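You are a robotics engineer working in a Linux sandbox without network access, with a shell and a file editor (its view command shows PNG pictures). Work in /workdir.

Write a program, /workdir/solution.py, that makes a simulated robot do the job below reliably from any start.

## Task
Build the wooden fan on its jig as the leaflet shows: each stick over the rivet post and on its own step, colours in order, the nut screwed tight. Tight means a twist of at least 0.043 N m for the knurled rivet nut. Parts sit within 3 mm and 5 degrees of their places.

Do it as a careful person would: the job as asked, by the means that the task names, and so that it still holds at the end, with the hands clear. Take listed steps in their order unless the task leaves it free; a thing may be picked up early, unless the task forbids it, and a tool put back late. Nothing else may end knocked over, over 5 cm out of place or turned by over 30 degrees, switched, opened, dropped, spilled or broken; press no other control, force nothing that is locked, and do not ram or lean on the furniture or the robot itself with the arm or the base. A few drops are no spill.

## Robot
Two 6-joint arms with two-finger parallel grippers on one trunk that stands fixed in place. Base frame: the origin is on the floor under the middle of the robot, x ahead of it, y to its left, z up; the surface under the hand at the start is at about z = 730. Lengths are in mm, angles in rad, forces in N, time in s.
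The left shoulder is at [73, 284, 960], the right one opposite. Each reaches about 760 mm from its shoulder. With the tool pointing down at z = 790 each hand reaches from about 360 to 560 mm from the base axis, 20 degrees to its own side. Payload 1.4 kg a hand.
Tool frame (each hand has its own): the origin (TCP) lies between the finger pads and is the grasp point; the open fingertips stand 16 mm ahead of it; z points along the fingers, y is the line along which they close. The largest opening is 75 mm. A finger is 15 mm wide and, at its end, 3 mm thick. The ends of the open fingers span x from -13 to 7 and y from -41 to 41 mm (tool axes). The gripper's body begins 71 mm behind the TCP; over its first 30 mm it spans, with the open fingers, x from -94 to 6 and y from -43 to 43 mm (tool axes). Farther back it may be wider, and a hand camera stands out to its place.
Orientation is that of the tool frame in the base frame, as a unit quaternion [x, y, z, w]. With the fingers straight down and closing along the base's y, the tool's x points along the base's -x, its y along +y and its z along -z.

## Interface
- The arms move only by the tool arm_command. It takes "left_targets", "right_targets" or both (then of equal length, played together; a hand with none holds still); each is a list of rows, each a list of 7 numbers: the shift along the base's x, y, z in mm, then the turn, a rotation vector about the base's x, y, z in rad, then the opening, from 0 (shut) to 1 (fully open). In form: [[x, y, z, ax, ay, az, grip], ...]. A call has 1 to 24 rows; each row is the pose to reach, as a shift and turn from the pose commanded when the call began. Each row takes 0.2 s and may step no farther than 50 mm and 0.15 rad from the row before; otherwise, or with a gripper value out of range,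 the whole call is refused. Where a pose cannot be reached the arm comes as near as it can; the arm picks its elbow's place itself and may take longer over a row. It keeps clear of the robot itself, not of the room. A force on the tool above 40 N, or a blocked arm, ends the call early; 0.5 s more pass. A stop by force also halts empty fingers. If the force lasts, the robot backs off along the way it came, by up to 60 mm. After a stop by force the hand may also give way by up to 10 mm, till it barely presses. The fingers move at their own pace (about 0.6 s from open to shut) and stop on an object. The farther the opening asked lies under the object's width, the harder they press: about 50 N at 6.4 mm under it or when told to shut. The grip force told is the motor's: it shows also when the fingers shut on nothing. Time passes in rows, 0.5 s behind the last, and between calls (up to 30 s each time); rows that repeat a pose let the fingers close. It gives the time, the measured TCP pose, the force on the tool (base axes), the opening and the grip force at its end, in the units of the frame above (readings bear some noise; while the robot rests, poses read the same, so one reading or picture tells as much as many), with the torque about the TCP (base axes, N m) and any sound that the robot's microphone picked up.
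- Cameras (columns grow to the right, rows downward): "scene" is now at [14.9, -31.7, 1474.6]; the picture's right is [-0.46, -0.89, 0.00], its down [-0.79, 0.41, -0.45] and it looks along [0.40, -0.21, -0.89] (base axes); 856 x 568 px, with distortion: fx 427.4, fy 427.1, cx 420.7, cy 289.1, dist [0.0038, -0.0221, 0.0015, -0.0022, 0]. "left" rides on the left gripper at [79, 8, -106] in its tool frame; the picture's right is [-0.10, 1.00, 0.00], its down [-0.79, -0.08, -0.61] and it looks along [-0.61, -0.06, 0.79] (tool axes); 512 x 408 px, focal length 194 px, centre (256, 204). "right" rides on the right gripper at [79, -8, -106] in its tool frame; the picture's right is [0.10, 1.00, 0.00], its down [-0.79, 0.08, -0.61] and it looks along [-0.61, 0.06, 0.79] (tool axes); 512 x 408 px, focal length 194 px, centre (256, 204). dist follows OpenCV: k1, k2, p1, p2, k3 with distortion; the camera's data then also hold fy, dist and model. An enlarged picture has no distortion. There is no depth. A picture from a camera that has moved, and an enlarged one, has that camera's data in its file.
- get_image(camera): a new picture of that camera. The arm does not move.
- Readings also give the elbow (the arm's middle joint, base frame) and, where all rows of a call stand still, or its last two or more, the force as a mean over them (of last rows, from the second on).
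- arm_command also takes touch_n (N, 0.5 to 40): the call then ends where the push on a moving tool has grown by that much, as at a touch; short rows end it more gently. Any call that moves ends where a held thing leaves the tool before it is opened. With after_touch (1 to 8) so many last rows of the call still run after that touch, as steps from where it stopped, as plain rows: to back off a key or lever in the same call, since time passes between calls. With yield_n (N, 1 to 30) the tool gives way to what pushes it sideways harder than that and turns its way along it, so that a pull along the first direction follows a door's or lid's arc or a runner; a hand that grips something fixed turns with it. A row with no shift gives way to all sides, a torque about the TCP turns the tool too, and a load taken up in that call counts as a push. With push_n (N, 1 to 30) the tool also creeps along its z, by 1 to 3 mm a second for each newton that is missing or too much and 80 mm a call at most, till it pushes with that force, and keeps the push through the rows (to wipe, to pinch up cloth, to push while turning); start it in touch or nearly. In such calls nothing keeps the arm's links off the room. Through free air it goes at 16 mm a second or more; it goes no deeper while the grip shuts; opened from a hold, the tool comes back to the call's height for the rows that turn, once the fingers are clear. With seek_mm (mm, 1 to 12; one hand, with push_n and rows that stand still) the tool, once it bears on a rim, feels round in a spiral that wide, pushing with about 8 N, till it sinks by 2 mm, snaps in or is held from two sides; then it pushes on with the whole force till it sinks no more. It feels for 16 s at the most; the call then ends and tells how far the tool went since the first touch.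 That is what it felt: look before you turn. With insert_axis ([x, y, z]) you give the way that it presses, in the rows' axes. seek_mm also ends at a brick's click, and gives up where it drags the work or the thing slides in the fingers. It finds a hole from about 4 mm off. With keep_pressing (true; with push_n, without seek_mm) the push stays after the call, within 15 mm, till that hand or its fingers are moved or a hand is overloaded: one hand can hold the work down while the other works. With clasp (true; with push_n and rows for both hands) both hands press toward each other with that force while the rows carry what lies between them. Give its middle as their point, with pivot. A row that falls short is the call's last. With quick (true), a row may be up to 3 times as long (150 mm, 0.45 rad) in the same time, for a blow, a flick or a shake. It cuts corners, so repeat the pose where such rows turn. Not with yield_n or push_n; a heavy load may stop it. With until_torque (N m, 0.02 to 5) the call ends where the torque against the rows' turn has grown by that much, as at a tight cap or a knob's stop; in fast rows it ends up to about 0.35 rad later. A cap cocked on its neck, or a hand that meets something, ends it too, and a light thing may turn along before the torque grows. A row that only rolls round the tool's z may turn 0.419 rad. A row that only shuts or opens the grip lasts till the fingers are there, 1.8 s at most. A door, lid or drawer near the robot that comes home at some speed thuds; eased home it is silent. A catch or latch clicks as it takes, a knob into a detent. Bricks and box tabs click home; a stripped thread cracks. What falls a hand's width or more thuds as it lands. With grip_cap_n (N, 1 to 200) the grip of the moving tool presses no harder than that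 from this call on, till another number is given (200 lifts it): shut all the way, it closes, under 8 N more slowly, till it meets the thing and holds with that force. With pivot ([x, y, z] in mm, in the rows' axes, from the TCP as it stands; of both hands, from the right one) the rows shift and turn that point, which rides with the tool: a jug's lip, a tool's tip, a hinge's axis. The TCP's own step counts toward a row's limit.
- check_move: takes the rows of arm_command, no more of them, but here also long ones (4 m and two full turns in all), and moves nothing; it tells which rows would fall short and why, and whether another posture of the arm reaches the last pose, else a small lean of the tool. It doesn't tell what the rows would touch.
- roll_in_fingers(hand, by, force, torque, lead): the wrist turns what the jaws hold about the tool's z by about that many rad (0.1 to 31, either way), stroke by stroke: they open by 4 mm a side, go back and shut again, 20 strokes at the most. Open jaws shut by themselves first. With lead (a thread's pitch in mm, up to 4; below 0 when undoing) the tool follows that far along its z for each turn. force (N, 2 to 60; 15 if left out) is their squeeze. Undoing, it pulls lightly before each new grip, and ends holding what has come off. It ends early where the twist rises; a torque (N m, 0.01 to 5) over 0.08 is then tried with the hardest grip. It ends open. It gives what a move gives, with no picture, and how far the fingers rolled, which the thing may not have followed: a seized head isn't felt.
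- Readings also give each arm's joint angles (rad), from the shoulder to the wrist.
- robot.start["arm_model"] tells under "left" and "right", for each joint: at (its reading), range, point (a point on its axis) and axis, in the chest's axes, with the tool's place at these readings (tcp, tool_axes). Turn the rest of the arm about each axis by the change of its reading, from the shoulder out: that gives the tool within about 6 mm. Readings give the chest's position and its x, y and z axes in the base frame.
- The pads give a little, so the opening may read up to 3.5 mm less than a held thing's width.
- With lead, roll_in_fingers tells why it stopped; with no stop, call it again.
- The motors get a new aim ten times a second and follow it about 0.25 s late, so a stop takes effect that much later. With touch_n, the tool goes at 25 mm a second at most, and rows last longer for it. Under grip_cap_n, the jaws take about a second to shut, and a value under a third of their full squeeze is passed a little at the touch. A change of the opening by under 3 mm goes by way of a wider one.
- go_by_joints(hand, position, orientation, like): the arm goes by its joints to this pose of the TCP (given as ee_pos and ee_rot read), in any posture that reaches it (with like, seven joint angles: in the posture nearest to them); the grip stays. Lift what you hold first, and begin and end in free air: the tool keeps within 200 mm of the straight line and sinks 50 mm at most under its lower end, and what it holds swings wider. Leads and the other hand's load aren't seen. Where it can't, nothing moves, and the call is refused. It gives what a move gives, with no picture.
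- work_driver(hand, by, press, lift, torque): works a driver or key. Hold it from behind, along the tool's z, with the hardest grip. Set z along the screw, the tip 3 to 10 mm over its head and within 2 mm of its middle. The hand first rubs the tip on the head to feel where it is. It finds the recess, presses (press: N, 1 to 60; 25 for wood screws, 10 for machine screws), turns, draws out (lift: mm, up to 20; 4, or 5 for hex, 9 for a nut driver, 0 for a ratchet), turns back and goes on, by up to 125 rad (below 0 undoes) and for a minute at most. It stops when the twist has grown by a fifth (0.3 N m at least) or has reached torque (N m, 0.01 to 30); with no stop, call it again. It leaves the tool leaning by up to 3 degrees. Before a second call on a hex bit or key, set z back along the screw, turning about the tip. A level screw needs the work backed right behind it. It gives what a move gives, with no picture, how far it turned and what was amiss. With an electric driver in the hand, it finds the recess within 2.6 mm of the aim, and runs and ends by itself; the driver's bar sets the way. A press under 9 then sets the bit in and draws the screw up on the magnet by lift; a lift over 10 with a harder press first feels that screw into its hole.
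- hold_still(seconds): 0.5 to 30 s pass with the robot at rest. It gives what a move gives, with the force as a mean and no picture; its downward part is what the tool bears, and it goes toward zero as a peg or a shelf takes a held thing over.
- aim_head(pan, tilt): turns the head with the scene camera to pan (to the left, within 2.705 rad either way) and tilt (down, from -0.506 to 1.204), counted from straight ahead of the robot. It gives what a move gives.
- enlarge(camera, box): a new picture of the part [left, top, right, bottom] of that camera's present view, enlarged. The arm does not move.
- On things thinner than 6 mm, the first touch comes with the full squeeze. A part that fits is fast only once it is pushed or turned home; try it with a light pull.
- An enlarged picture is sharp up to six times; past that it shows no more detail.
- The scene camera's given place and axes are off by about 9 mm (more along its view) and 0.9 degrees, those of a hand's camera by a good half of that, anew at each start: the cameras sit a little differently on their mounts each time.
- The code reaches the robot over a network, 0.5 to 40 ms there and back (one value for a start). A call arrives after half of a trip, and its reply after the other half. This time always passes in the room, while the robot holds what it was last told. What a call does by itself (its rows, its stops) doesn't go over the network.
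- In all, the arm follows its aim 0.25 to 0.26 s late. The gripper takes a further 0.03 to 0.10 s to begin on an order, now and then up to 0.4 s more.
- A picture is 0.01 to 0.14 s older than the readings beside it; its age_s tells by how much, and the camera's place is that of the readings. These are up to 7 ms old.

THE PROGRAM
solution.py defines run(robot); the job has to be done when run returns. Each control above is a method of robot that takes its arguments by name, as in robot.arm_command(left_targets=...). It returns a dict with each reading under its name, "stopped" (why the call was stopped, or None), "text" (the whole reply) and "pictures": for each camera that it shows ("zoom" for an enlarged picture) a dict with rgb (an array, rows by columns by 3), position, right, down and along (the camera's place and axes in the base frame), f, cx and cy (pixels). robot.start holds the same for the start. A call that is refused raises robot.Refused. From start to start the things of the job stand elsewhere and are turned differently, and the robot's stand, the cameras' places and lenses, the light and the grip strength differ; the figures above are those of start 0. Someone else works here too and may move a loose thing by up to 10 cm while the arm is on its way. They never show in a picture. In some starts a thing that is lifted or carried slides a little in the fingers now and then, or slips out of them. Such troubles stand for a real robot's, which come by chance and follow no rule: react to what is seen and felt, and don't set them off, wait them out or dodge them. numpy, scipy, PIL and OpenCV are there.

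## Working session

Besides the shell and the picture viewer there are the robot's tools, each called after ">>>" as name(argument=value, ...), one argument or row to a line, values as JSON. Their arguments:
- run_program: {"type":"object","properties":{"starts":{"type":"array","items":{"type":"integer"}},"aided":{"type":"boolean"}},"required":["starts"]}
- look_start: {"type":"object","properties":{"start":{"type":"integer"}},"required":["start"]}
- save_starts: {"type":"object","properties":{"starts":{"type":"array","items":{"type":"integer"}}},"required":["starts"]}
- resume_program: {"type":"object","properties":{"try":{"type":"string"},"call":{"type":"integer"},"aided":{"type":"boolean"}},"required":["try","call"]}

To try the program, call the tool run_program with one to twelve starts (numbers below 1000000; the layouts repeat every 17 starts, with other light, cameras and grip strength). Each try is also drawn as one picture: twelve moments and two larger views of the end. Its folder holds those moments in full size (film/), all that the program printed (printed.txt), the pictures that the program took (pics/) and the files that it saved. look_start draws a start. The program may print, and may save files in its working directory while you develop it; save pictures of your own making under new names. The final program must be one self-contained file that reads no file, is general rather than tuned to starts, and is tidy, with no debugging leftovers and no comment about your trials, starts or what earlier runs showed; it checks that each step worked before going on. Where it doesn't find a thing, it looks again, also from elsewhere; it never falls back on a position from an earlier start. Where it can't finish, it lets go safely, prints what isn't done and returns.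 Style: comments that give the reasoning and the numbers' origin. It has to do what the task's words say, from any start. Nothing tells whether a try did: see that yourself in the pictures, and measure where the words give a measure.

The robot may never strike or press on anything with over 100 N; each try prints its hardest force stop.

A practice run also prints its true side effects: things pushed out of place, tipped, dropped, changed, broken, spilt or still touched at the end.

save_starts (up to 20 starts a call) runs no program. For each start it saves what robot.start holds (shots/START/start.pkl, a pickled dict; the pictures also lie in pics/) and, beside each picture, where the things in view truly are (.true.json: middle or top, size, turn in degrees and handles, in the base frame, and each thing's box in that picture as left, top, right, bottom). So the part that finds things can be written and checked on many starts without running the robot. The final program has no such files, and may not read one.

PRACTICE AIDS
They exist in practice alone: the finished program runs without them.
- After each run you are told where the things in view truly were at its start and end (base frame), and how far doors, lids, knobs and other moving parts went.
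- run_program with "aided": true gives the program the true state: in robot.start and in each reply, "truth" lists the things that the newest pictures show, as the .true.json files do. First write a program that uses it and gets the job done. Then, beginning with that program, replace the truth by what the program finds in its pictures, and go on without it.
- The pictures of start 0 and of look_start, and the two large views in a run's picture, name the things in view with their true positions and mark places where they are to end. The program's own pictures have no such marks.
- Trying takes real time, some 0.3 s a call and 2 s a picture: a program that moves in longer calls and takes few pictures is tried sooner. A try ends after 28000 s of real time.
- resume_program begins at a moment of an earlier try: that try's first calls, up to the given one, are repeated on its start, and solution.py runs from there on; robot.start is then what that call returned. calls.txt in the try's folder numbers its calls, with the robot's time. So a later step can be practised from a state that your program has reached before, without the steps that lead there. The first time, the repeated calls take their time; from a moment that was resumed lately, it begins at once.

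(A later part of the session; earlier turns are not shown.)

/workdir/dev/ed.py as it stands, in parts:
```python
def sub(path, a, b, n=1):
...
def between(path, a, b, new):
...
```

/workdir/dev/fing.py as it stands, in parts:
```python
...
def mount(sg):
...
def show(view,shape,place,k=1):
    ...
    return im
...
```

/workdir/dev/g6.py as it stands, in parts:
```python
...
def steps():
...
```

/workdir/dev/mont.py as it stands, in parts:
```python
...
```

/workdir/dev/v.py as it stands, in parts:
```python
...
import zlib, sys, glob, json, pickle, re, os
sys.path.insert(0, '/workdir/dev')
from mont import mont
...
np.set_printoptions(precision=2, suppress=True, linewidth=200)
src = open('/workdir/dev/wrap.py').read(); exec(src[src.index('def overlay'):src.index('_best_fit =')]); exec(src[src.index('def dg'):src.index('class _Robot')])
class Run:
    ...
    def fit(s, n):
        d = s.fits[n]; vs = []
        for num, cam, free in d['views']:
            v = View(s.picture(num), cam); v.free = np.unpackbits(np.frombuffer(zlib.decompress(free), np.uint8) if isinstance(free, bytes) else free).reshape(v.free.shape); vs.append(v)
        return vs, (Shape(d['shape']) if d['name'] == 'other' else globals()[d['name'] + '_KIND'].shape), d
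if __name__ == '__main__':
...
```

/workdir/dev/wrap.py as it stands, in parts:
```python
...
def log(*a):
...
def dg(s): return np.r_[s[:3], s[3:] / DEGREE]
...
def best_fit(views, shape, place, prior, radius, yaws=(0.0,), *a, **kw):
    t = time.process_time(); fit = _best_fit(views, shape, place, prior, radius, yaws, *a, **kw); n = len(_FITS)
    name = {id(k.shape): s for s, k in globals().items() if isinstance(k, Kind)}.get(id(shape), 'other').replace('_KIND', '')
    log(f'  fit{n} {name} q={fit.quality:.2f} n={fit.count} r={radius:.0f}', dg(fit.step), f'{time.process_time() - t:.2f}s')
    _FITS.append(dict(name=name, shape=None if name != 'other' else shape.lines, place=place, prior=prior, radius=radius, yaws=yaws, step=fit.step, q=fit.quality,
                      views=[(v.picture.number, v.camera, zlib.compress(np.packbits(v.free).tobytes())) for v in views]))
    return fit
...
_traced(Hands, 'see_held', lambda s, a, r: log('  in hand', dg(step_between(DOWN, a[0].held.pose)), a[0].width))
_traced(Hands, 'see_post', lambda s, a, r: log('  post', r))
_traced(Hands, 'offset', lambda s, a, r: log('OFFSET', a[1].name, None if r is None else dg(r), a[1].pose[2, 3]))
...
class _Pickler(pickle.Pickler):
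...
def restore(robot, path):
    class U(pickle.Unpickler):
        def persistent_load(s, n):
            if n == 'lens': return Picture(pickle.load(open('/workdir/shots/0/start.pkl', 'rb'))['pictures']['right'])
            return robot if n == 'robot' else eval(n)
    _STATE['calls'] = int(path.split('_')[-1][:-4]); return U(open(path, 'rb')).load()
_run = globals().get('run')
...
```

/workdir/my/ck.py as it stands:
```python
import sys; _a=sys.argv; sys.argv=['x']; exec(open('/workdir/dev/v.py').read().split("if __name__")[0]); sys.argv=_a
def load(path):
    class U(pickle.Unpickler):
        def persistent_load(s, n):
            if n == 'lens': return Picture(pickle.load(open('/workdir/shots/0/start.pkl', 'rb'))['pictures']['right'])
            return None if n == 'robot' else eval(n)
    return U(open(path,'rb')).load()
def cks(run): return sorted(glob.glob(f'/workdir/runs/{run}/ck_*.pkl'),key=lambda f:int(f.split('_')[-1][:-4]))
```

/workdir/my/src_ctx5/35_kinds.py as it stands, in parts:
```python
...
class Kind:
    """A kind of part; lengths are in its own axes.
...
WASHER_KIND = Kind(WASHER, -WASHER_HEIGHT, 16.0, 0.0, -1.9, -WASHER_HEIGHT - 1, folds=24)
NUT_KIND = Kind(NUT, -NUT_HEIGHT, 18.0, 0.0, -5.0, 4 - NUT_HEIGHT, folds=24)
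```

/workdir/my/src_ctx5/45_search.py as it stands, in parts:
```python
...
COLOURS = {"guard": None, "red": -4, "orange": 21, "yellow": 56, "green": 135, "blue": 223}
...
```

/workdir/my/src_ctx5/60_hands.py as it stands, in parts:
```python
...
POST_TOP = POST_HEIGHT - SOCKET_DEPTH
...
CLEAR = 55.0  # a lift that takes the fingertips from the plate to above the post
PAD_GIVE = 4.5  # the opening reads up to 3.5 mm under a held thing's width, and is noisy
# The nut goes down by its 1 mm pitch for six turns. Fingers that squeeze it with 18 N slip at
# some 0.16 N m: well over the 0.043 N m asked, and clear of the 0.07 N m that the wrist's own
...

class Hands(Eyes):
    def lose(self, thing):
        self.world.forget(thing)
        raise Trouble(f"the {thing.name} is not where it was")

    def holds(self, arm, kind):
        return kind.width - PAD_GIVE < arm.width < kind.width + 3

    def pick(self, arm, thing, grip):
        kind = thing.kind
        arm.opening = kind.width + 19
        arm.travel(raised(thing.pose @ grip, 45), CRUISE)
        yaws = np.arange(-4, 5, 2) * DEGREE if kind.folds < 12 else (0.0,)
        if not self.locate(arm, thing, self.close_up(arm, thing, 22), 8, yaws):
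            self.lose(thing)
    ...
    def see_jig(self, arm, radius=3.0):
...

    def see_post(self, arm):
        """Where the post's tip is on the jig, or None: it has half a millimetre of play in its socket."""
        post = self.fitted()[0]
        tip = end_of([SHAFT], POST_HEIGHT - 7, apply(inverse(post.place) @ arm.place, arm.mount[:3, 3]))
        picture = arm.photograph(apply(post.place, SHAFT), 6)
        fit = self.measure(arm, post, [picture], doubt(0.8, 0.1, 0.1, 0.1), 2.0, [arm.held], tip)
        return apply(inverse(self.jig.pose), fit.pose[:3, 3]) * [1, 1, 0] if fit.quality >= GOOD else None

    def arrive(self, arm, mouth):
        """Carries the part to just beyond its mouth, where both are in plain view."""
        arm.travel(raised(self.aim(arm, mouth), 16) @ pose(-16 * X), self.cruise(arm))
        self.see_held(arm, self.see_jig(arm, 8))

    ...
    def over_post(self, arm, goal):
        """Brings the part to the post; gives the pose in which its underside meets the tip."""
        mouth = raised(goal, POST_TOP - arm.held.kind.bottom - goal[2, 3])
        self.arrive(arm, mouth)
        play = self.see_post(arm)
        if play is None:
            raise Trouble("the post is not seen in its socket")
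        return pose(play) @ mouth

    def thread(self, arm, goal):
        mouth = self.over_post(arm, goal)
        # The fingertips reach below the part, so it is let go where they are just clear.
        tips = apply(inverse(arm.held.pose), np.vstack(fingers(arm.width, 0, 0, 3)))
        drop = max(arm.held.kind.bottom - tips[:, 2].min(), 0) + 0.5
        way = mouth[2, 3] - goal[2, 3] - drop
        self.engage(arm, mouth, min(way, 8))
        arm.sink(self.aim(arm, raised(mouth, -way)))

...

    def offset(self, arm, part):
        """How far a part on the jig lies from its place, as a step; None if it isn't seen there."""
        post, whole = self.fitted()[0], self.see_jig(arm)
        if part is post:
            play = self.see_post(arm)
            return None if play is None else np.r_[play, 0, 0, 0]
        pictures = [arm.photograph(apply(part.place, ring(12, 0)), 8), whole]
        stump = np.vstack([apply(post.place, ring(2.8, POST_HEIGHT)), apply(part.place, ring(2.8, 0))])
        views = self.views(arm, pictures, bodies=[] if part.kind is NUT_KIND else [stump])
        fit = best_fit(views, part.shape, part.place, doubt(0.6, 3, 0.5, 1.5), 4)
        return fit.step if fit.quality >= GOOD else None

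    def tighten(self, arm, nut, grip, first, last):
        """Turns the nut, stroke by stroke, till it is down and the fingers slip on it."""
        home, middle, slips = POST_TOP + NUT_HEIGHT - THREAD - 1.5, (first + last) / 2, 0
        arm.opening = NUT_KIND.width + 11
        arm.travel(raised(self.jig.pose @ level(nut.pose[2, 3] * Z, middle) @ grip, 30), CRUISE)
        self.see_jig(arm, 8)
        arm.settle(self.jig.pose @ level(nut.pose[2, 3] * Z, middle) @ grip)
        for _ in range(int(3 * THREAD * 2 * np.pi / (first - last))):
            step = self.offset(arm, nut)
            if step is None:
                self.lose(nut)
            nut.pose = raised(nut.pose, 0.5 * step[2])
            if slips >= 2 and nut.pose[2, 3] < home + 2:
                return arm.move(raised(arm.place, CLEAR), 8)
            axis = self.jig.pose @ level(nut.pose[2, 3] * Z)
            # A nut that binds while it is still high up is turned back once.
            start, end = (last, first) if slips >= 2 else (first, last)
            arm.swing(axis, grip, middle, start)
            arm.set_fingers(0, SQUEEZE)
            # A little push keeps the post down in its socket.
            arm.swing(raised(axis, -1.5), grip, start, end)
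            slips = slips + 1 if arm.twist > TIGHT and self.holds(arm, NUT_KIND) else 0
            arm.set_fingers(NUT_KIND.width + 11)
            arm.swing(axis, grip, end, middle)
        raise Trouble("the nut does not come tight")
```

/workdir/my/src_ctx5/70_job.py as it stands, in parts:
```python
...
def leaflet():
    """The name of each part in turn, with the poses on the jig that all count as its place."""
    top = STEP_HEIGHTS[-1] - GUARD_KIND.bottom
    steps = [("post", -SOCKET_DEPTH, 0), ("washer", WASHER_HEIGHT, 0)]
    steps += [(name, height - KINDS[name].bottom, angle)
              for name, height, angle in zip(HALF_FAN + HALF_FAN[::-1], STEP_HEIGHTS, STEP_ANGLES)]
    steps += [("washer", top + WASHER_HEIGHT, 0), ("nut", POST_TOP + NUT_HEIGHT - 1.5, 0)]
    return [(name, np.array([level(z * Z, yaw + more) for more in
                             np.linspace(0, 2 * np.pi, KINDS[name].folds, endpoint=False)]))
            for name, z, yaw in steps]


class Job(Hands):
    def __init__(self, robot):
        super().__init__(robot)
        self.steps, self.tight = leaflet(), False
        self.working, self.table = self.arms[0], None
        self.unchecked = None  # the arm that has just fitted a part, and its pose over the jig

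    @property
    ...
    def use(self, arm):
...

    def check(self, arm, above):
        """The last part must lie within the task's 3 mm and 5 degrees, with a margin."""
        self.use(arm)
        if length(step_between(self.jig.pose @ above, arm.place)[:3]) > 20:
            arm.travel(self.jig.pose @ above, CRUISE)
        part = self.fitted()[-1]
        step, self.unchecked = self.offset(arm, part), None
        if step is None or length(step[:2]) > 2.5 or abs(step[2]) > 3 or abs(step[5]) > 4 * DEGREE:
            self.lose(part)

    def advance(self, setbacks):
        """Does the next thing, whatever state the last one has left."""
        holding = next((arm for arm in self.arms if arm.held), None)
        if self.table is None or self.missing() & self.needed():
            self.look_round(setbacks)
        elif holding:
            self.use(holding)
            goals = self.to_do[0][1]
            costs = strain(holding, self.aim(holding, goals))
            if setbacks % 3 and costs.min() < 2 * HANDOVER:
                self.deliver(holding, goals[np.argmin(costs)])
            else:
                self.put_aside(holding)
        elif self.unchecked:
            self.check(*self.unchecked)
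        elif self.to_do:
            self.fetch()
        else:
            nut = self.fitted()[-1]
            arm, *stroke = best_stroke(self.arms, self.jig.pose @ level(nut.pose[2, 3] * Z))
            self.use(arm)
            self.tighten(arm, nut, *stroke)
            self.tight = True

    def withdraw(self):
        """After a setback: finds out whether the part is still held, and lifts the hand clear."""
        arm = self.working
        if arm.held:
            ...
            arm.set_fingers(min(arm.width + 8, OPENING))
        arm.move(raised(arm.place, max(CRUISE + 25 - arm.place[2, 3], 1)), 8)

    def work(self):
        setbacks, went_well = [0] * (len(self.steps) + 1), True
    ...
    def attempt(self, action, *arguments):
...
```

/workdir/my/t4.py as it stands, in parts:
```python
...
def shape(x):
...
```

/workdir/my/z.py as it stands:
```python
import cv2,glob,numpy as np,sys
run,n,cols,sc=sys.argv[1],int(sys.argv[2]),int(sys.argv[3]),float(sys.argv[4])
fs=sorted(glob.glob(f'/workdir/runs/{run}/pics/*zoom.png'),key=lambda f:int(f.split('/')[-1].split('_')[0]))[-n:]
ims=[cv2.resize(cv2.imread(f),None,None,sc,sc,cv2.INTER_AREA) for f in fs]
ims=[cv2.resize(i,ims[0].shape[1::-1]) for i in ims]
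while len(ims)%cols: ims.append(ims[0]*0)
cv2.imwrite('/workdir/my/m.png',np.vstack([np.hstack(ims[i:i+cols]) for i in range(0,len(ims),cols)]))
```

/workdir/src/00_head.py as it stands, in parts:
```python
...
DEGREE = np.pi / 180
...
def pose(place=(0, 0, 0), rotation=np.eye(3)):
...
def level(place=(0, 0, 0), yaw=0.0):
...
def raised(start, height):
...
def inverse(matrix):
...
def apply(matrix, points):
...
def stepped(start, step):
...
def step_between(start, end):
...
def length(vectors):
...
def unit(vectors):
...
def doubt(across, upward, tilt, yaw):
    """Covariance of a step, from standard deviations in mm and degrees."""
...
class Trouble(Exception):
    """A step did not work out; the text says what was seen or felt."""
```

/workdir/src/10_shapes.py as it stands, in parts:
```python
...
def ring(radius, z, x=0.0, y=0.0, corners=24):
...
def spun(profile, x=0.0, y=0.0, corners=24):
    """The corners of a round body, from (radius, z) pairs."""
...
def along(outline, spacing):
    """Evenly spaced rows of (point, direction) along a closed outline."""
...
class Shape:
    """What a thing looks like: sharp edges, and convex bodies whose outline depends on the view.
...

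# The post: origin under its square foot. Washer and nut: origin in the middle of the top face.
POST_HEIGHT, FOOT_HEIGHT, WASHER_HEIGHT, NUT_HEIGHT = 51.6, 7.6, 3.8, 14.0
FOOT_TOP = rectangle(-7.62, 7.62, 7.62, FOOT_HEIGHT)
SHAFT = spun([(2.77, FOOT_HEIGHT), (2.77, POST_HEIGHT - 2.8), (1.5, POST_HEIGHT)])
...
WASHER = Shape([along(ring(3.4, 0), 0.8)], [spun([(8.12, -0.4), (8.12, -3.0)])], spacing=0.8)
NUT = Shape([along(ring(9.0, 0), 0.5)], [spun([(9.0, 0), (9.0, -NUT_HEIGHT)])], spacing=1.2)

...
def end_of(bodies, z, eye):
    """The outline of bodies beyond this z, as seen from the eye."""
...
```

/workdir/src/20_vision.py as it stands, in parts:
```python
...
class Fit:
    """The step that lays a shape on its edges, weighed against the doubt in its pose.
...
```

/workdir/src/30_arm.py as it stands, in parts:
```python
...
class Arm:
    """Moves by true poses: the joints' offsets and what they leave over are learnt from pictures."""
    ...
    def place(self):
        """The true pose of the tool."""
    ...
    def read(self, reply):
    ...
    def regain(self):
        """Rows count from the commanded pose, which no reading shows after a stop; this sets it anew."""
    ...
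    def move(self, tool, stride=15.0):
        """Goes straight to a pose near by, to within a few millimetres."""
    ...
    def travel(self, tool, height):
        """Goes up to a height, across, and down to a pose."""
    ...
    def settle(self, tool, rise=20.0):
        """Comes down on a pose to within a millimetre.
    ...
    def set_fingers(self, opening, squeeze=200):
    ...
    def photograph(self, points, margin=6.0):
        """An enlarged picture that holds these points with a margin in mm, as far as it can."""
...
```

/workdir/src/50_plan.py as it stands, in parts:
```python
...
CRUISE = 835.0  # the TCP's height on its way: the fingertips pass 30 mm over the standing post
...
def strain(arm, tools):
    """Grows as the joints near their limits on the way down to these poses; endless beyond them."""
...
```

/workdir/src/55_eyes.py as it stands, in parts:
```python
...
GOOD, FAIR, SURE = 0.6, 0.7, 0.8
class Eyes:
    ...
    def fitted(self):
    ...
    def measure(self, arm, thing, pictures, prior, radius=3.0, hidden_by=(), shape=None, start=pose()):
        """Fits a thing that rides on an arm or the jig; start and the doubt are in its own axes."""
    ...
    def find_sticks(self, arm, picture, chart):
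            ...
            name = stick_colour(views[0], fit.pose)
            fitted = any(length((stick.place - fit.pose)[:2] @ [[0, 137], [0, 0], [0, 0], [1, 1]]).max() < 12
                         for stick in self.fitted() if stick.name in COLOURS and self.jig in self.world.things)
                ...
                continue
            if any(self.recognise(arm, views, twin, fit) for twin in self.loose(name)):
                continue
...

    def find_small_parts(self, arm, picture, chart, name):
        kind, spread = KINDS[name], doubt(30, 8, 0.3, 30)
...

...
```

>>> resume_program(
  try="027_start126",
  call=516,
  aided=true,
)

```text
start 126: the program ran to its end; ended at 733 s after 22 calls; force stops 0; side effects: fn nut is still touched; picture: runs/030_start126/film.png
truly, at the start (base frame, mm): fan jig middle [495.0, -25.0, 755.0], turned -90.0 degrees; rivet post middle [307.0, 129.0, 756.0], turned 171.0 degrees; pearl washer middle [359.0, 338.0, 750.0], turned -92.0 degrees; pearl washer middle [343.0, -406.0, 750.0], turned -95.0 degrees; fan guard stick middle [523.0, -368.0, 750.0], turned -95.0 degrees; red fan stick middle [448.0, 280.0, 749.0], turned -92.0 degrees; orange fan stick middle [397.0, -356.0, 749.0], turned -95.0 degrees; yellow fan stick middle [574.0, 275.0, 749.0], turned -92.0 degrees; green fan stick middle [607.0, -375.0, 749.0], turned -95.0 degrees; blue fan stick middle [490.0, 278.0, 749.0], turned -92.0 degrees; blue fan stick middle [439.0, -360.0, 749.0], turned -95.0 degrees; green fan stick middle [616.0, 273.0, 749.0], turned -92.0 degrees; yellow fan stick middle [565.0, -371.0, 749.0], turned -95.0 degrees; orange fan stick middle [407.0, 281.0, 749.0], turned -92.0 degrees; red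 fan stick middle [481.0, -364.0, 749.0], turned -95.0 degrees; fan guard stick middle [532.0, 276.0, 750.0], turned -92.0 degrees
truly, at the end (base frame, mm): fan jig middle [495.0, -25.0, 755.0], turned -90.0 degrees; rivet post middle [417.0, -25.0, 760.0], turned -89.0 degrees; pearl washer middle [417.0, -25.0, 744.0], turned -42.0 degrees; pearl washer middle [417.0, -25.0, 776.0], turned -124.0 degrees; fan guard stick middle [446.0, -101.0, 773.0], turned -69.0 degrees; red fan stick middle [462.0, 41.0, 751.0], turned 56.0 degrees; orange fan stick middle [475.0, -81.0, 768.0], turned -44.0 degrees; yellow fan stick middle [486.0, 17.0, 755.0], turned 32.0 degrees; green fan stick middle [494.0, -51.0, 764.0], turned -19.0 degrees; blue fan stick middle [498.0, -17.0, 759.0], turned 6.0 degrees; blue fan stick middle [498.0, -34.0, 761.0], turned -6.0 degrees; green fan stick middle [494.0, 0.0, 757.0], turned 19.0 degrees; yellow fan stick middle [486.0, -67.0, 766.0], turned -32.0 degrees; orange fan stick middle [475.0, 30.0, 753.0], turned 44.0 degrees; red fan stick middle [462.0, -93.0, 770.0], turned -56.0 degrees; fan guard stick middle [446.0, 50.0, 748.0], turned 69.0 degrees
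```

```bash
cd /workdir; cat runs/030_start126/log.txt | cut -c1-320; python3 my/z.py 030_start126 11 4 0.6
```

```text
[   0.0 c0]     [('post', [417.0, -25.0, 760.0], -90.0, 1, [734.0, 787.0]), (' nut', [421.0, -26.0, 793.0], 12.0, 1, [786.0, 800.0])]
[   0.0 c0] [{'name': 'knurled rivet nut', 'centre': [421.0, -26.0, 793.0], 'size': [19.0, 19.0, 14.0], 'yaw': 12.0, 'tilt': 1, 'foot_top_z': [786.0, 800.0]}] []
[ 723.6 c1] press 3 [414.8, -17.3, 807.7] [0.4, -0.1, 5.0] [-0.09, 0.05, -0.01] None []
[ 723.6 c1]     [('post', [417.0, -24.0, 760.0], -90.0, 2, [734.0, 787.0]), (' nut', [421.0, -25.0, 793.0], 12.0, 1, [786.0, 800.0])]
[ 724.6 c3] press 6 [414.8, -17.0, 807.5] [1.1, -0.2, 7.1] [-0.07, -0.01, -0.02] None []
[ 724.6 c3]     [('post', [417.0, -24.0, 760.0], -90.0, 2, [734.0, 787.0])]
[ 725.6 c5] press 10 [414.8, -16.0, 807.4] [1.4, -1.7, 7.0] [-0.07, 0.06, -0.05] None []
[ 725.6 c5]     [('post', [417.0, -24.0, 760.0], -90.0, 3, [734.0, 787.0])]
[ 726.5 c7] press 5 [414.8, -15.7, 807.7] [0.5, -0.7, 6.9] [-0.1, 0.02, 0.0] None []
[ 726.5 c7]     [('post', [417.0, -24.0, 760.0], -90.0, 4, [734.0, 787.0])]
[ 727.5 c9] press 0 [414.8, -15.8, 808.1] [0.1, -1.4, 5.7] [-0.02, -0.02, -0.03] None []
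[ 727.5 c9]     [('post', [417.0, -24.0, 760.0], -90.0, 4, [734.0, 787.0])]
[ 728.5 c11] up [414.6, -15.9, 808.3] [-0.2, -1.8, 5.2] [0.01, -0.03, -0.02] None []
[ 728.5 c11]     [('post', [417.0, -24.0, 761.0], -90.0, 4, [734.0, 787.0])]
[ 729.5 c13] up [414.4, -16.0, 808.4] [-0.4, -0.3, 2.8] [-0.04, -0.01, 0.01] None []
[ 729.5 c13]     [('post', [417.0, -24.0, 761.0], -90.0, 4, [734.0, 787.0])]
[ 730.4 c15] up [413.8, -16.2, 808.5] [0.0, -0.3, 2.0] [-0.04, -0.03, -0.03] None []
[ 730.4 c15]     [('post', [417.0, -24.0, 760.0], -90.0, 3, [734.0, 787.0])]
[ 731.4 c17] up [412.9, -16.9, 808.8] [0.2, -0.6, 2.5] [0.04, 0.02, 0.0] None []
[ 731.4 c17]     [('post', [416.0, -24.0, 761.0], -90.0, 3, [734.0, 787.0])]
[ 732.4 c19] up [411.5, -17.8, 808.9] [-0.5, -1.4, -0.2] [0.04, 0.01, -0.03] None []
[ 732.4 c19]     [('post', [417.0, -25.0, 760.0], -89.0, 0, [734.0, 786.0])]
[ 733.4 c21] up [410.5, -18.5, 809.5] [-0.9, -0.8, -0.3] [0.02, -0.01, -0.01] None []
[ 733.4 c21]     [('post', [417.0, -25.0, 760.0], -89.0, 1, [734.0, 787.0])]
```

View /workdir/my/m.png

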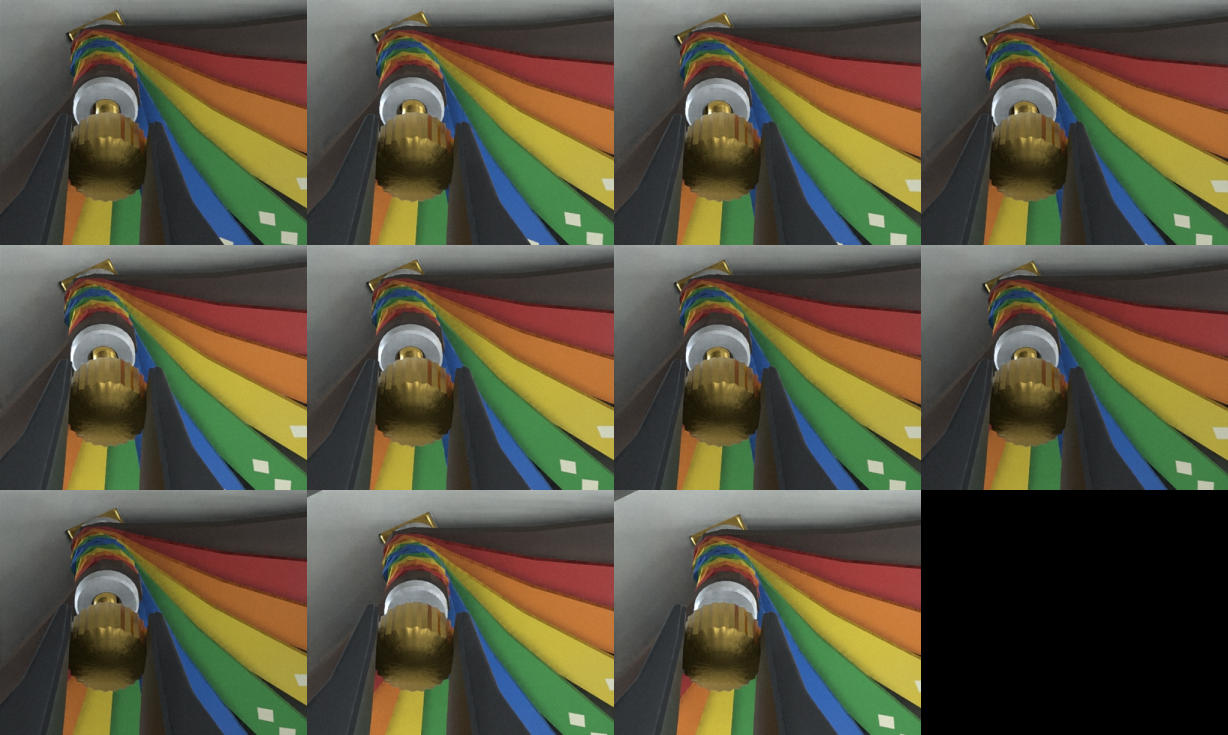

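```bash
cd /workdir; python3 dev/v.py 027_start126 3 0.8 f332 f334 f335 f336 f337 f338
```

```text
(no output)
```

View /workdir/my/m.png

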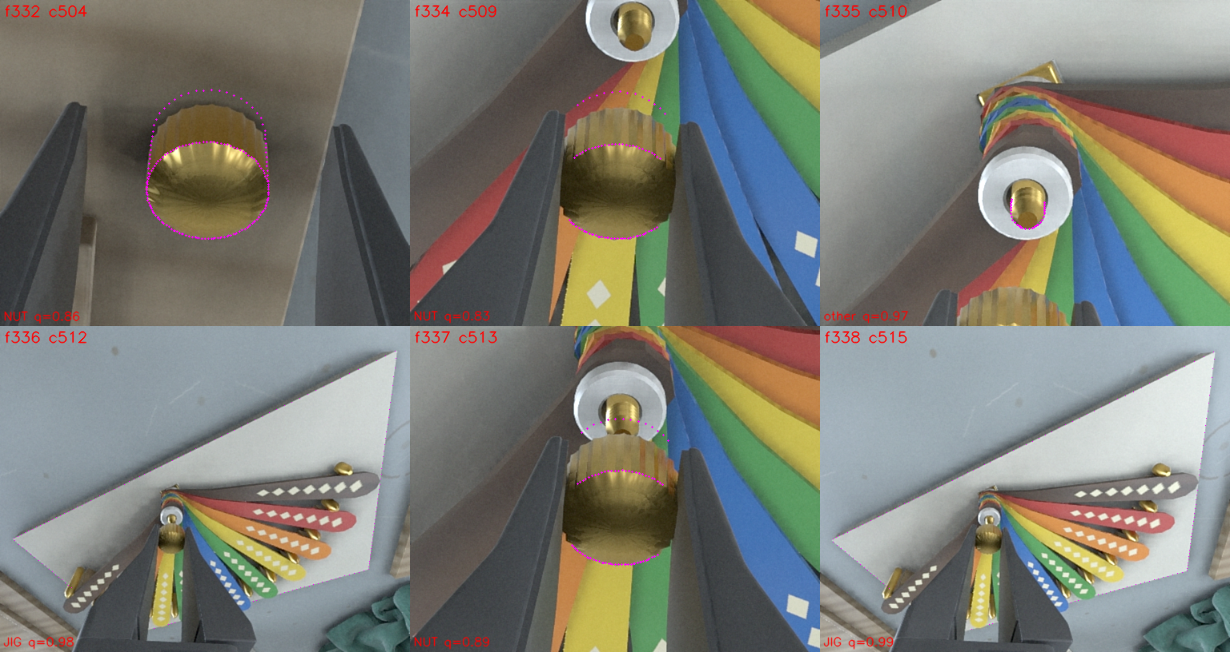

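```bash
cd /workdir; cat > my/nut1.py <<'E'
exec(open('/workdir/my/ck.py').read())
for run in ('027_start120','027_start126'):
    r=Run(run); ids=[i for i,d in enumerate(r.fits) if d['name']=='NUT' and d['radius']==4 and d['q']>.6]
    print(run,len(ids))
    for i in ids[1::4]+ids[-1:]:
        vs,sh,d=r.fit(i); v=vs[0]; place=d['place']; face=unit((place[:3,3]-v.eye)*[1,1,0]); out=[]
        for R in (9.0,9.25,9.5):
            f=Fit([v],Shape([along(ring(R,0),.4)]),stepped(place,d['step']),doubt(8,8,.1,.1),1.5)
            f=Fit([v],Shape([along(ring(R,0),.4)]),f.pose,doubt(8,8,.1,.1),1.0)
            o=f.pose[:3,3]-place[:3,3]
            out.append(f'R{R}: x {o@face:5.2f} z {f.pose[2,3]-742:5.1f} q {f.quality:.2f}')
        # near lower edge
        e=along(ring(9.25,0),.4); fl=inverse(place)[:3,:3]@face; e=e[e[:,:3]@fl<-5]
        best=max((Fit([v],Shape([e]),raised(place,-h),doubt(.01,4,.01,.01),1.0) for h in range(6,16)),key=lambda f:f.quality)
        print(i,f'd {length(v.eye-place[:3,3]):.0f}',' | '.join(out),f'| low z {best.pose[2,3]-742:.1f} q {best.quality:.2f}')
E
python3 my/nut1.py; python3 dev/v.py 027_start120 2 1 $(python3 - <<'E'
import pickle
exec(open('/workdir/my/ck.py').read())
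r=Run('027_start120'); ids=[i for i,d in enumerate(r.fits) if d['name']=='NUT']
print(*[f'c{r.fits[i]["views"][0][0]}' for i in (ids[-1],ids[-16])], 'f%d'%ids[-1], 'f%d'%ids[-16])
E
)
```

```text
027_start120 17
460 d 134 R9.0: x -2.25 z  57.6 q 0.98 | R9.25: x -0.01 z  54.6 q 0.98 | R9.5: x  2.21 z  51.7 q 0.97 | low z 44.5 q 1.00
468 d 135 R9.0: x -2.07 z  55.6 q 0.95 | R9.25: x  0.20 z  52.6 q 0.97 | R9.5: x  2.36 z  49.7 q 0.96 | low z 42.7 q 0.91
476 d 135 R9.0: x -2.17 z  53.9 q 0.96 | R9.25: x  0.04 z  50.9 q 0.97 | R9.5: x  2.31 z  47.9 q 0.95 | low z 40.8 q 0.93
484 d 135 R9.0: x -2.06 z  52.2 q 0.96 | R9.25: x  0.22 z  49.2 q 0.94 | R9.5: x  2.39 z  46.3 q 0.97 | low z 39.4 q 1.00
490 d 134 R9.0: x -2.18 z  51.4 q 0.95 | R9.25: x  0.04 z  48.5 q 0.95 | R9.5: x  2.26 z  45.6 q 0.95 | low z 38.5 q 0.91
027_start126 31
387 d 139 R9.0: x -2.34 z  57.5 q 0.94 | R9.25: x  0.25 z  54.8 q 0.94 | R9.5: x  2.89 z  52.1 q 0.95 | low z 44.9 q 0.93
395 d 142 R9.0: x -2.70 z  55.8 q 0.96 | R9.25: x -0.05 z  53.0 q 0.93 | R9.5: x  2.60 z  50.2 q 0.95 | low z 42.7 q 1.00
403 d 142 R9.0: x -2.45 z  53.9 q 0.94 | R9.25: x  0.15 z  51.2 q 0.92 | R9.5: x  2.75 z  48.4 q 0.91 | low z 41.0 q 0.89
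411 d 142 R9.0: x -2.66 z  52.2 q 0.96 | R9.25: x  0.01 z  49.4 q 0.94 | R9.5: x  2.70 z  46.5 q 0.95 | low z 39.0 q 0.89
419 d 141 R9.0: x -2.46 z  51.7 q 0.92 | R9.25: x  0.25 z  48.9 q 0.94 | R9.5: x  2.87 z  46.2 q 0.95 | low z 39.0 q 0.98
427 d 142 R9.0: x -2.43 z  51.6 q 0.93 | R9.25: x  0.20 z  48.9 q 0.95 | R9.5: x  2.81 z  46.1 q 0.92 | low z 38.7 q 0.96
439 d 138 R9.0: x -1.63 z  51.8 q 0.92 | R9.25: x  0.59 z  48.8 q 0.89 | R9.5: x  2.75 z  45.9 q 0.91 | low z 39.7 q 0.83
448 d 141 R9.0: x -2.17 z  52.2 q 0.96 | R9.25: x  0.10 z  49.1 q 0.96 | R9.5: x  2.45 z  46.0 q 0.97 | low z 39.2 q 0.91
450 d 141 R9.0: x -1.92 z  52.1 q 0.92 | R9.25: x  0.47 z  48.9 q 0.96 | R9.5: x  2.72 z  45.9 q 0.93 | low z 39.5 q 0.80
```

View /workdir/my/m.png

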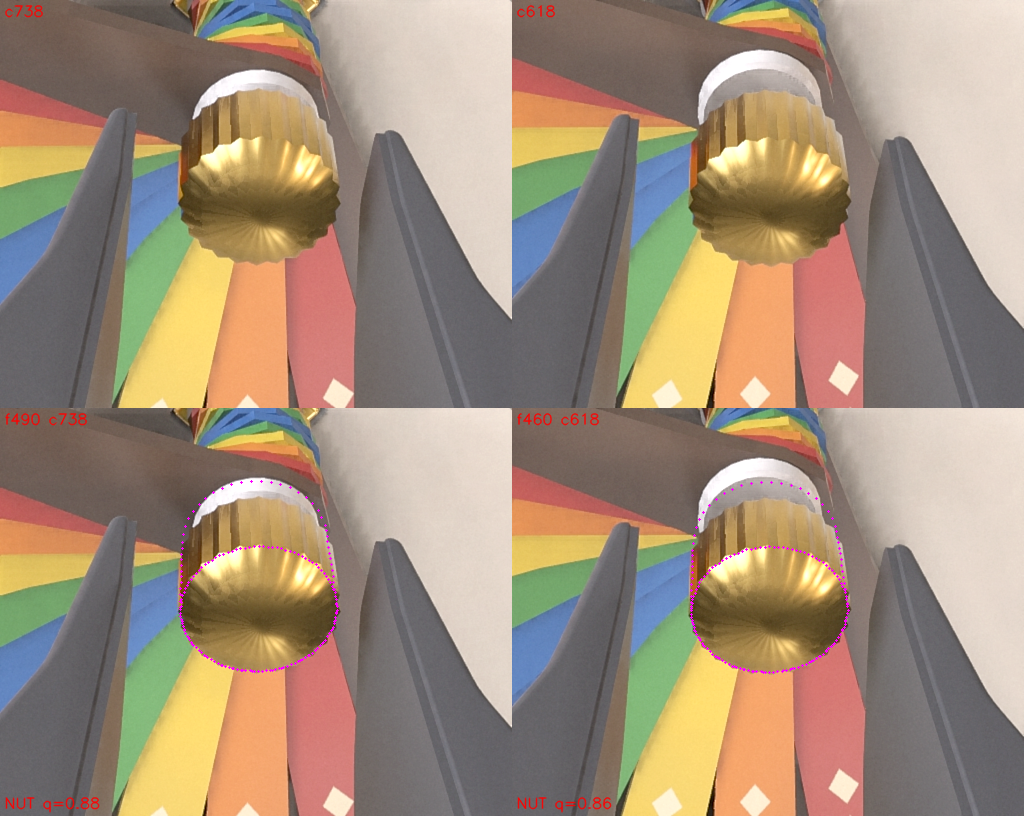

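```bash
cd /workdir
python3 - <<'E'
import sys; sys.path.insert(0,'/workdir/dev')
from ed import sub, between
sub('src/10_shapes.py',"""# The post: origin under its square foot. Washer and nut: origin in the middle of the top face.
POST_HEIGHT, FOOT_HEIGHT, WASHER_HEIGHT, NUT_HEIGHT = 51.6, 7.6, 3.8, 14.0""","""# The post: origin under its square foot. The washer: in the middle of its top face.
# The nut: in the middle of the rim between its fluted side and its dome.
POST_HEIGHT, FOOT_HEIGHT, WASHER_HEIGHT, NUT_HEIGHT = 51.6, 7.6, 3.8, 10.0""")
sub('src/10_shapes.py',"NUT = Shape([along(ring(9.0, 0), 0.5)], [spun([(9.0, 0), (9.0, -NUT_HEIGHT)])], spacing=1.2)",
"NUT = Shape([along(ring(9.23, 0), 0.5)], [spun([(0, 4), (9.23, 0), (9.23, -NUT_HEIGHT)])], spacing=0.8)")
sub('src/35_kinds.py',"Kind(NUT, -NUT_HEIGHT, 18.0, 0.0, -5.0, 4 - NUT_HEIGHT, folds=24)","Kind(NUT, -NUT_HEIGHT, 18.5, 0.0, -3.0, 2.5 - NUT_HEIGHT, folds=24)")
sub('src/70_job.py','("nut", POST_TOP + NUT_HEIGHT - 1.5, 0)','("nut", POST_TOP + NUT_HEIGHT + 0.5, 0)')
between('src/55_eyes.py',"            fitted = any(length(","            if any(self.recognise","""            if fit.quality < SURE or not name or self.in_fan(fit.pose):
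                continue
""")
sub('src/55_eyes.py',"    def find_small_parts(",'''    def in_fan(self, place):
        """Whether a stick at this place is one of those fitted: these lie 30 mm apart at their steps."""
        ends = [0 * X, 137 * X]
        return any(length((apply(stick.place, ends) - apply(place, ends))[:, :2]).max() < 10
                   for stick in self.fitted() if stick.name in COLOURS)

    def find_small_parts(''')
between('src/60_hands.py',"# The nut goes down","\n\nclass Hands","""# The nut goes down by its 1 mm pitch for six turns. Fingers that squeeze it with 24 N slip at
# some 0.2 N m: well over the 0.043 N m asked, and clear of the 0.07 N m that the wrist's own
# friction can show.
NUT_HOME, SQUEEZE, TIGHT = POST_TOP + NUT_HEIGHT - 5.2, 24, 0.115
""")
between('src/60_hands.py',"    def see_post(","    def arrive(",'''    def see_post(self, arm):
        """The fit of the post's tip, which has half a millimetre of play in its socket."""
        post = self.fitted()[0]
        tip = end_of([SHAFT], POST_HEIGHT - 7, apply(inverse(post.place) @ arm.place, arm.mount[:3, 3]))
        picture = arm.photograph(apply(post.place, SHAFT), 6)
        return self.measure(arm, post, [picture], doubt(0.8, 0.1, 0.1, 0.1), 2.0, [arm.held], tip)

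''')
between('src/60_hands.py',"        play = self.see_post(arm)\n        if play is None:","    def thread(",'''        tip = self.see_post(arm)
        if tip.quality >= GOOD:
            return pose(tip.step[:3] @ self.jig.pose[:3, :3]) @ mouth
        if tip.count >= 20:  # else the part or the fingers hide it
            raise Trouble("the post is not seen in its socket")
        return mouth

''')
between('src/60_hands.py',"    def offset(",None,'''    def offset(self, arm, part):
        """How far a part on the jig lies from its place, as a step; None if it isn't seen there."""
        post, whole = self.fitted()[0], self.see_jig(arm)
        if part is post:
            fit = self.see_post(arm)
        else:
            pictures = [arm.photograph(apply(part.place, ring(12, 0)), 8), whole]
            stump = np.vstack([apply(post.place, ring(2.8, POST_HEIGHT)), apply(part.place, ring(2.8, 0))])
            views = self.views(arm, pictures, bodies=[] if part.kind is NUT_KIND else [stump])
            fit = best_fit(views, part.shape, part.place, doubt(0.6, 3, 0.5, 1.5), 4)
        return fit.step if fit.quality >= GOOD else None

    def tighten(self, arm, nut, grip, first, last):
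        """Turns the nut, stroke by stroke, till it is down and the fingers slip on it."""
        middle, slips = (first + last) / 2, 0
        ready = level(nut.pose[2, 3] * Z, middle) @ grip
        arm.opening = NUT_KIND.width + 11
        arm.travel(raised(self.jig.pose @ ready, 30), CRUISE)
        self.see_jig(arm, 8)
        arm.settle(self.jig.pose @ ready)
        for _ in range(60):
            step = self.offset(arm, nut)
            if step is None:
                self.unchecked = arm, raised(ready, CLEAR)
                raise Trouble("the nut is not seen on the post")
            nut.pose = raised(nut.pose, 0.8 * step[2])
            down = nut.pose[2, 3] < NUT_HOME + 1
            # A nut this low has a turn left at most, so fingers that went round twice have slipped.
            if down and (slips >= 3 or self.last_turns > 2):
                return arm.move(raised(arm.place, CLEAR), 8)
            # Slipping fingers roll off the nut in a long stroke.
            half = min(first - middle, 0.5 if down or slips else np.pi)
            if slips >= 4:  # a nut that binds while it is still high up is turned back
                half, slips = middle - first, 0
            axis = self.jig.pose @ level(nut.pose[2, 3] * Z)
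            arm.swing(axis, grip, middle, middle + half)
            arm.set_fingers(0, SQUEEZE)
            # A little push keeps the post down in its socket.
            arm.swing(raised(axis, -1.5), grip, middle + half, middle - half)
            gripped = self.holds(arm, NUT_KIND)
            slips = slips + 1 if gripped and arm.twist > TIGHT else 0
            self.last_turns += (gripped and down) * half / np.pi
            arm.set_fingers(NUT_KIND.width + 11)
            arm.swing(axis, grip, middle - half, middle)
        raise Trouble("the nut does not come tight")
''')
sub('src/60_hands.py','''class Hands(Eyes):
''','''class Hands(Eyes):
    def __init__(self, robot):
        super().__init__(robot)
        self.unchecked = None  # the arm that has just fitted a part, and its pose over the jig
        self.last_turns = 0.0  # those made on the nut since it is nearly down

''')
sub('src/70_job.py',"        self.unchecked = None  # the arm that has just fitted a part, and its pose over the jig\n","")
between('src/70_job.py',"    def check(","    def advance(",'''    def check(self, arm, above):
        """The last part must lie within the task's 3 mm and 5 degrees, with a margin, in some view."""
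        self.use(arm)
        part = self.fitted()[-1]
        for view in (above, above @ pose([25, 0, -15]), level(yaw=0.6) @ above, level(yaw=-0.6) @ above):
            if length(step_between(self.jig.pose @ view, arm.place)[:3]) > 20 or view is not above:
                if strain(arm, self.jig.pose @ view) == np.inf:
                    continue
                arm.travel(self.jig.pose @ view, CRUISE)
            step = self.offset(arm, part)
            if step is not None and length(step[:2]) < 2.5 and abs(step[2]) < 3 and abs(step[5]) < 4 * DEGREE:
                self.unchecked = None
                return
        self.unchecked = None
        self.lose(part)

''')
sub('src/70_job.py',"""        arm.move(raised(arm.place, max(CRUISE + 25 - arm.place[2, 3], 1)), 8)
""","""        arm.move(raised(arm.place, max(CRUISE + 25 - arm.place[2, 3], 1)), 8)
        self.attempt(arm.regain)
""")
sub('dev/wrap.py',"log('  post', r))","log('  post', r.step[:2], round(r.quality, 2), r.count))")
sub('dev/wrap.py',""".get(id(shape), 'other').replace('_KIND', '')""",""".get(id(shape), 'other').replace('_KIND', ''); tag = 'jig' if name == 'other' and np.ptp(shape.lines[0][:, 0]) > 100 else name""")
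sub('dev/wrap.py',"fit{n} {name} q=","fit{n} {tag} q=")
sub('dev/wrap.py',"shape=None if name != 'other' else shape.lines,","tag=tag, shape=None if name != 'other' else [l.astype(np.float32) for l in shape.lines], bodies=shape.bodies if name == 'other' else None,")
sub('dev/v.py',"Shape(d['shape']) if","Shape(d['shape'], d.get('bodies') or (), spacing=.8) if")
sub('dev/wrap.py',"""    _STATE['calls'] = int(path.split('_')[-1][:-4]); return U(open(path, 'rb')).load()""","""    _STATE['calls'] = int(path.split('_')[-1][:-4]); job = U(open(path, 'rb')).load()
    job.steps = leaflet(); job.last_turns = getattr(job, 'last_turns', 0.0)
    if not hasattr(job.arms[0], 'shift'):
        for a in job.arms: a.shift = np.zeros(6)
        old = job.world.doubt; keep = np.r_[0:6, 12:18, 18:24, 30:36, 36:len(old) + 12]
        job.world.doubt = np.zeros((len(old) + 12,) * 2); job.world.doubt[np.ix_(keep, keep)] = old
    for a in job.arms: a.read(robot.start)
    return job
def finish(robot, path):
    job = restore(robot, path); job.work()
    for arm in job.arms:
        if arm is job.working or arm.held: job.attempt(job.leave, arm)
    print('tight' if job.tight else 'NOT DONE'); return job""")
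E
cat > dev/n2.py <<'E'
def main(robot):
    job = restore(robot, '/workdir/runs/027_start126/ck_498.pkl')
    arm = job.arms[1]
    a = arm.place; arm.regain(); log('REGAIN', dg(step_between(a, arm.place)))
    sw = Arm.swing
    def swing(s, *a):
        sw(s, *a); log('     truth', [(t['name'][-4:], t['centre'], t['yaw'], t.get('tilt')) for t in _STATE['last'].get('truth', []) if 'nut' in t['name'] or 'post' in t['name']])
    Arm.swing = swing
    sk = Arm.sink
    def sink(s, *a):
        sk(s, *a); log('     truth', [(t['name'][-4:], t['centre'], t['yaw'], t.get('tilt')) for t in _STATE['last'].get('truth', []) if 'nut' in t['name'] or 'post' in t['name']])
    Arm.sink = sink
    job.work(); print(job.tight)
E
dev/build.sh wrap n2 && echo ok; ls runs/027_start126/ck_49*
```

```text
ok
runs/027_start126/ck_496.pkl
runs/027_start126/ck_498.pkl
```

>>> resume_program(
  try="027_start126",
  call=498,
  aided=true,
)

```text
start 126: the program ran to its end; ended at 1018 s after 170 calls; force stops 0; side effects: none; picture: runs/031_start126/film.png
truly, at the start (base frame, mm): fan jig middle [495.0, -25.0, 755.0], turned -90.0 degrees; rivet post middle [307.0, 129.0, 756.0], turned 171.0 degrees; pearl washer middle [359.0, 338.0, 750.0], turned -92.0 degrees; pearl washer middle [343.0, -406.0, 750.0], turned -95.0 degrees; fan guard stick middle [523.0, -368.0, 750.0], turned -95.0 degrees; red fan stick middle [448.0, 280.0, 749.0], turned -92.0 degrees; orange fan stick middle [397.0, -356.0, 749.0], turned -95.0 degrees; yellow fan stick middle [574.0, 275.0, 749.0], turned -92.0 degrees; green fan stick middle [607.0, -375.0, 749.0], turned -95.0 degrees; blue fan stick middle [490.0, 278.0, 749.0], turned -92.0 degrees; blue fan stick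 middle [439.0, -360.0, 749.0], turned -95.0 degrees; green fan stick middle [616.0, 273.0, 749.0], turned -92.0 degrees; yellow fan stick middle [565.0, -371.0, 749.0], turned -95.0 degrees; orange fan stick middle [407.0, 281.0, 749.0], turned -92.0 degrees; red fan stick middle [481.0, -364.0, 749.0], turned -95.0 degrees; fan guard stick middle [532.0, 276.0, 750.0], turned -92.0 degrees
truly, at the end (base frame, mm): fan jig middle [495.0, -25.0, 755.0], turned -90.0 degrees; rivet post middle [417.0, -25.0, 760.0], turned -92.0 degrees; pearl washer middle [416.0, -25.0, 744.0], turned -46.0 degrees; pearl washer middle [417.0, -25.0, 776.0], turned -128.0 degrees; fan guard stick middle [446.0, -100.0, 773.0], turned -69.0 degrees; red fan stick middle [461.0, 42.0, 750.0], turned 56.0 degrees; orange fan stick middle [475.0, -80.0, 768.0], turned -43.0 degrees; yellow fan stick middle [486.0, 17.0, 755.0], turned 31.0 degrees; green fan stick middle [493.0, -51.0, 764.0], turned -19.0 degrees; blue fan stick middle [497.0, -16.0, 759.0], turned 6.0 degrees; blue fan stick middle [497.0, -34.0, 761.0], turned -6.0 degrees; green fan stick middle [493.0, 0.0, 757.0], turned 19.0 degrees; yellow fan stick middle [486.0, -67.0, 766.0], turned -31.0 degrees; orange fan stick middle [475.0, 31.0, 753.0], turned 43.0 degrees; red fan stick middle [462.0, -92.0, 770.0], turned -56.0 degrees; fan guard stick middle [446.0, 50.0, 748.0], turned 69.0 degrees
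True
```

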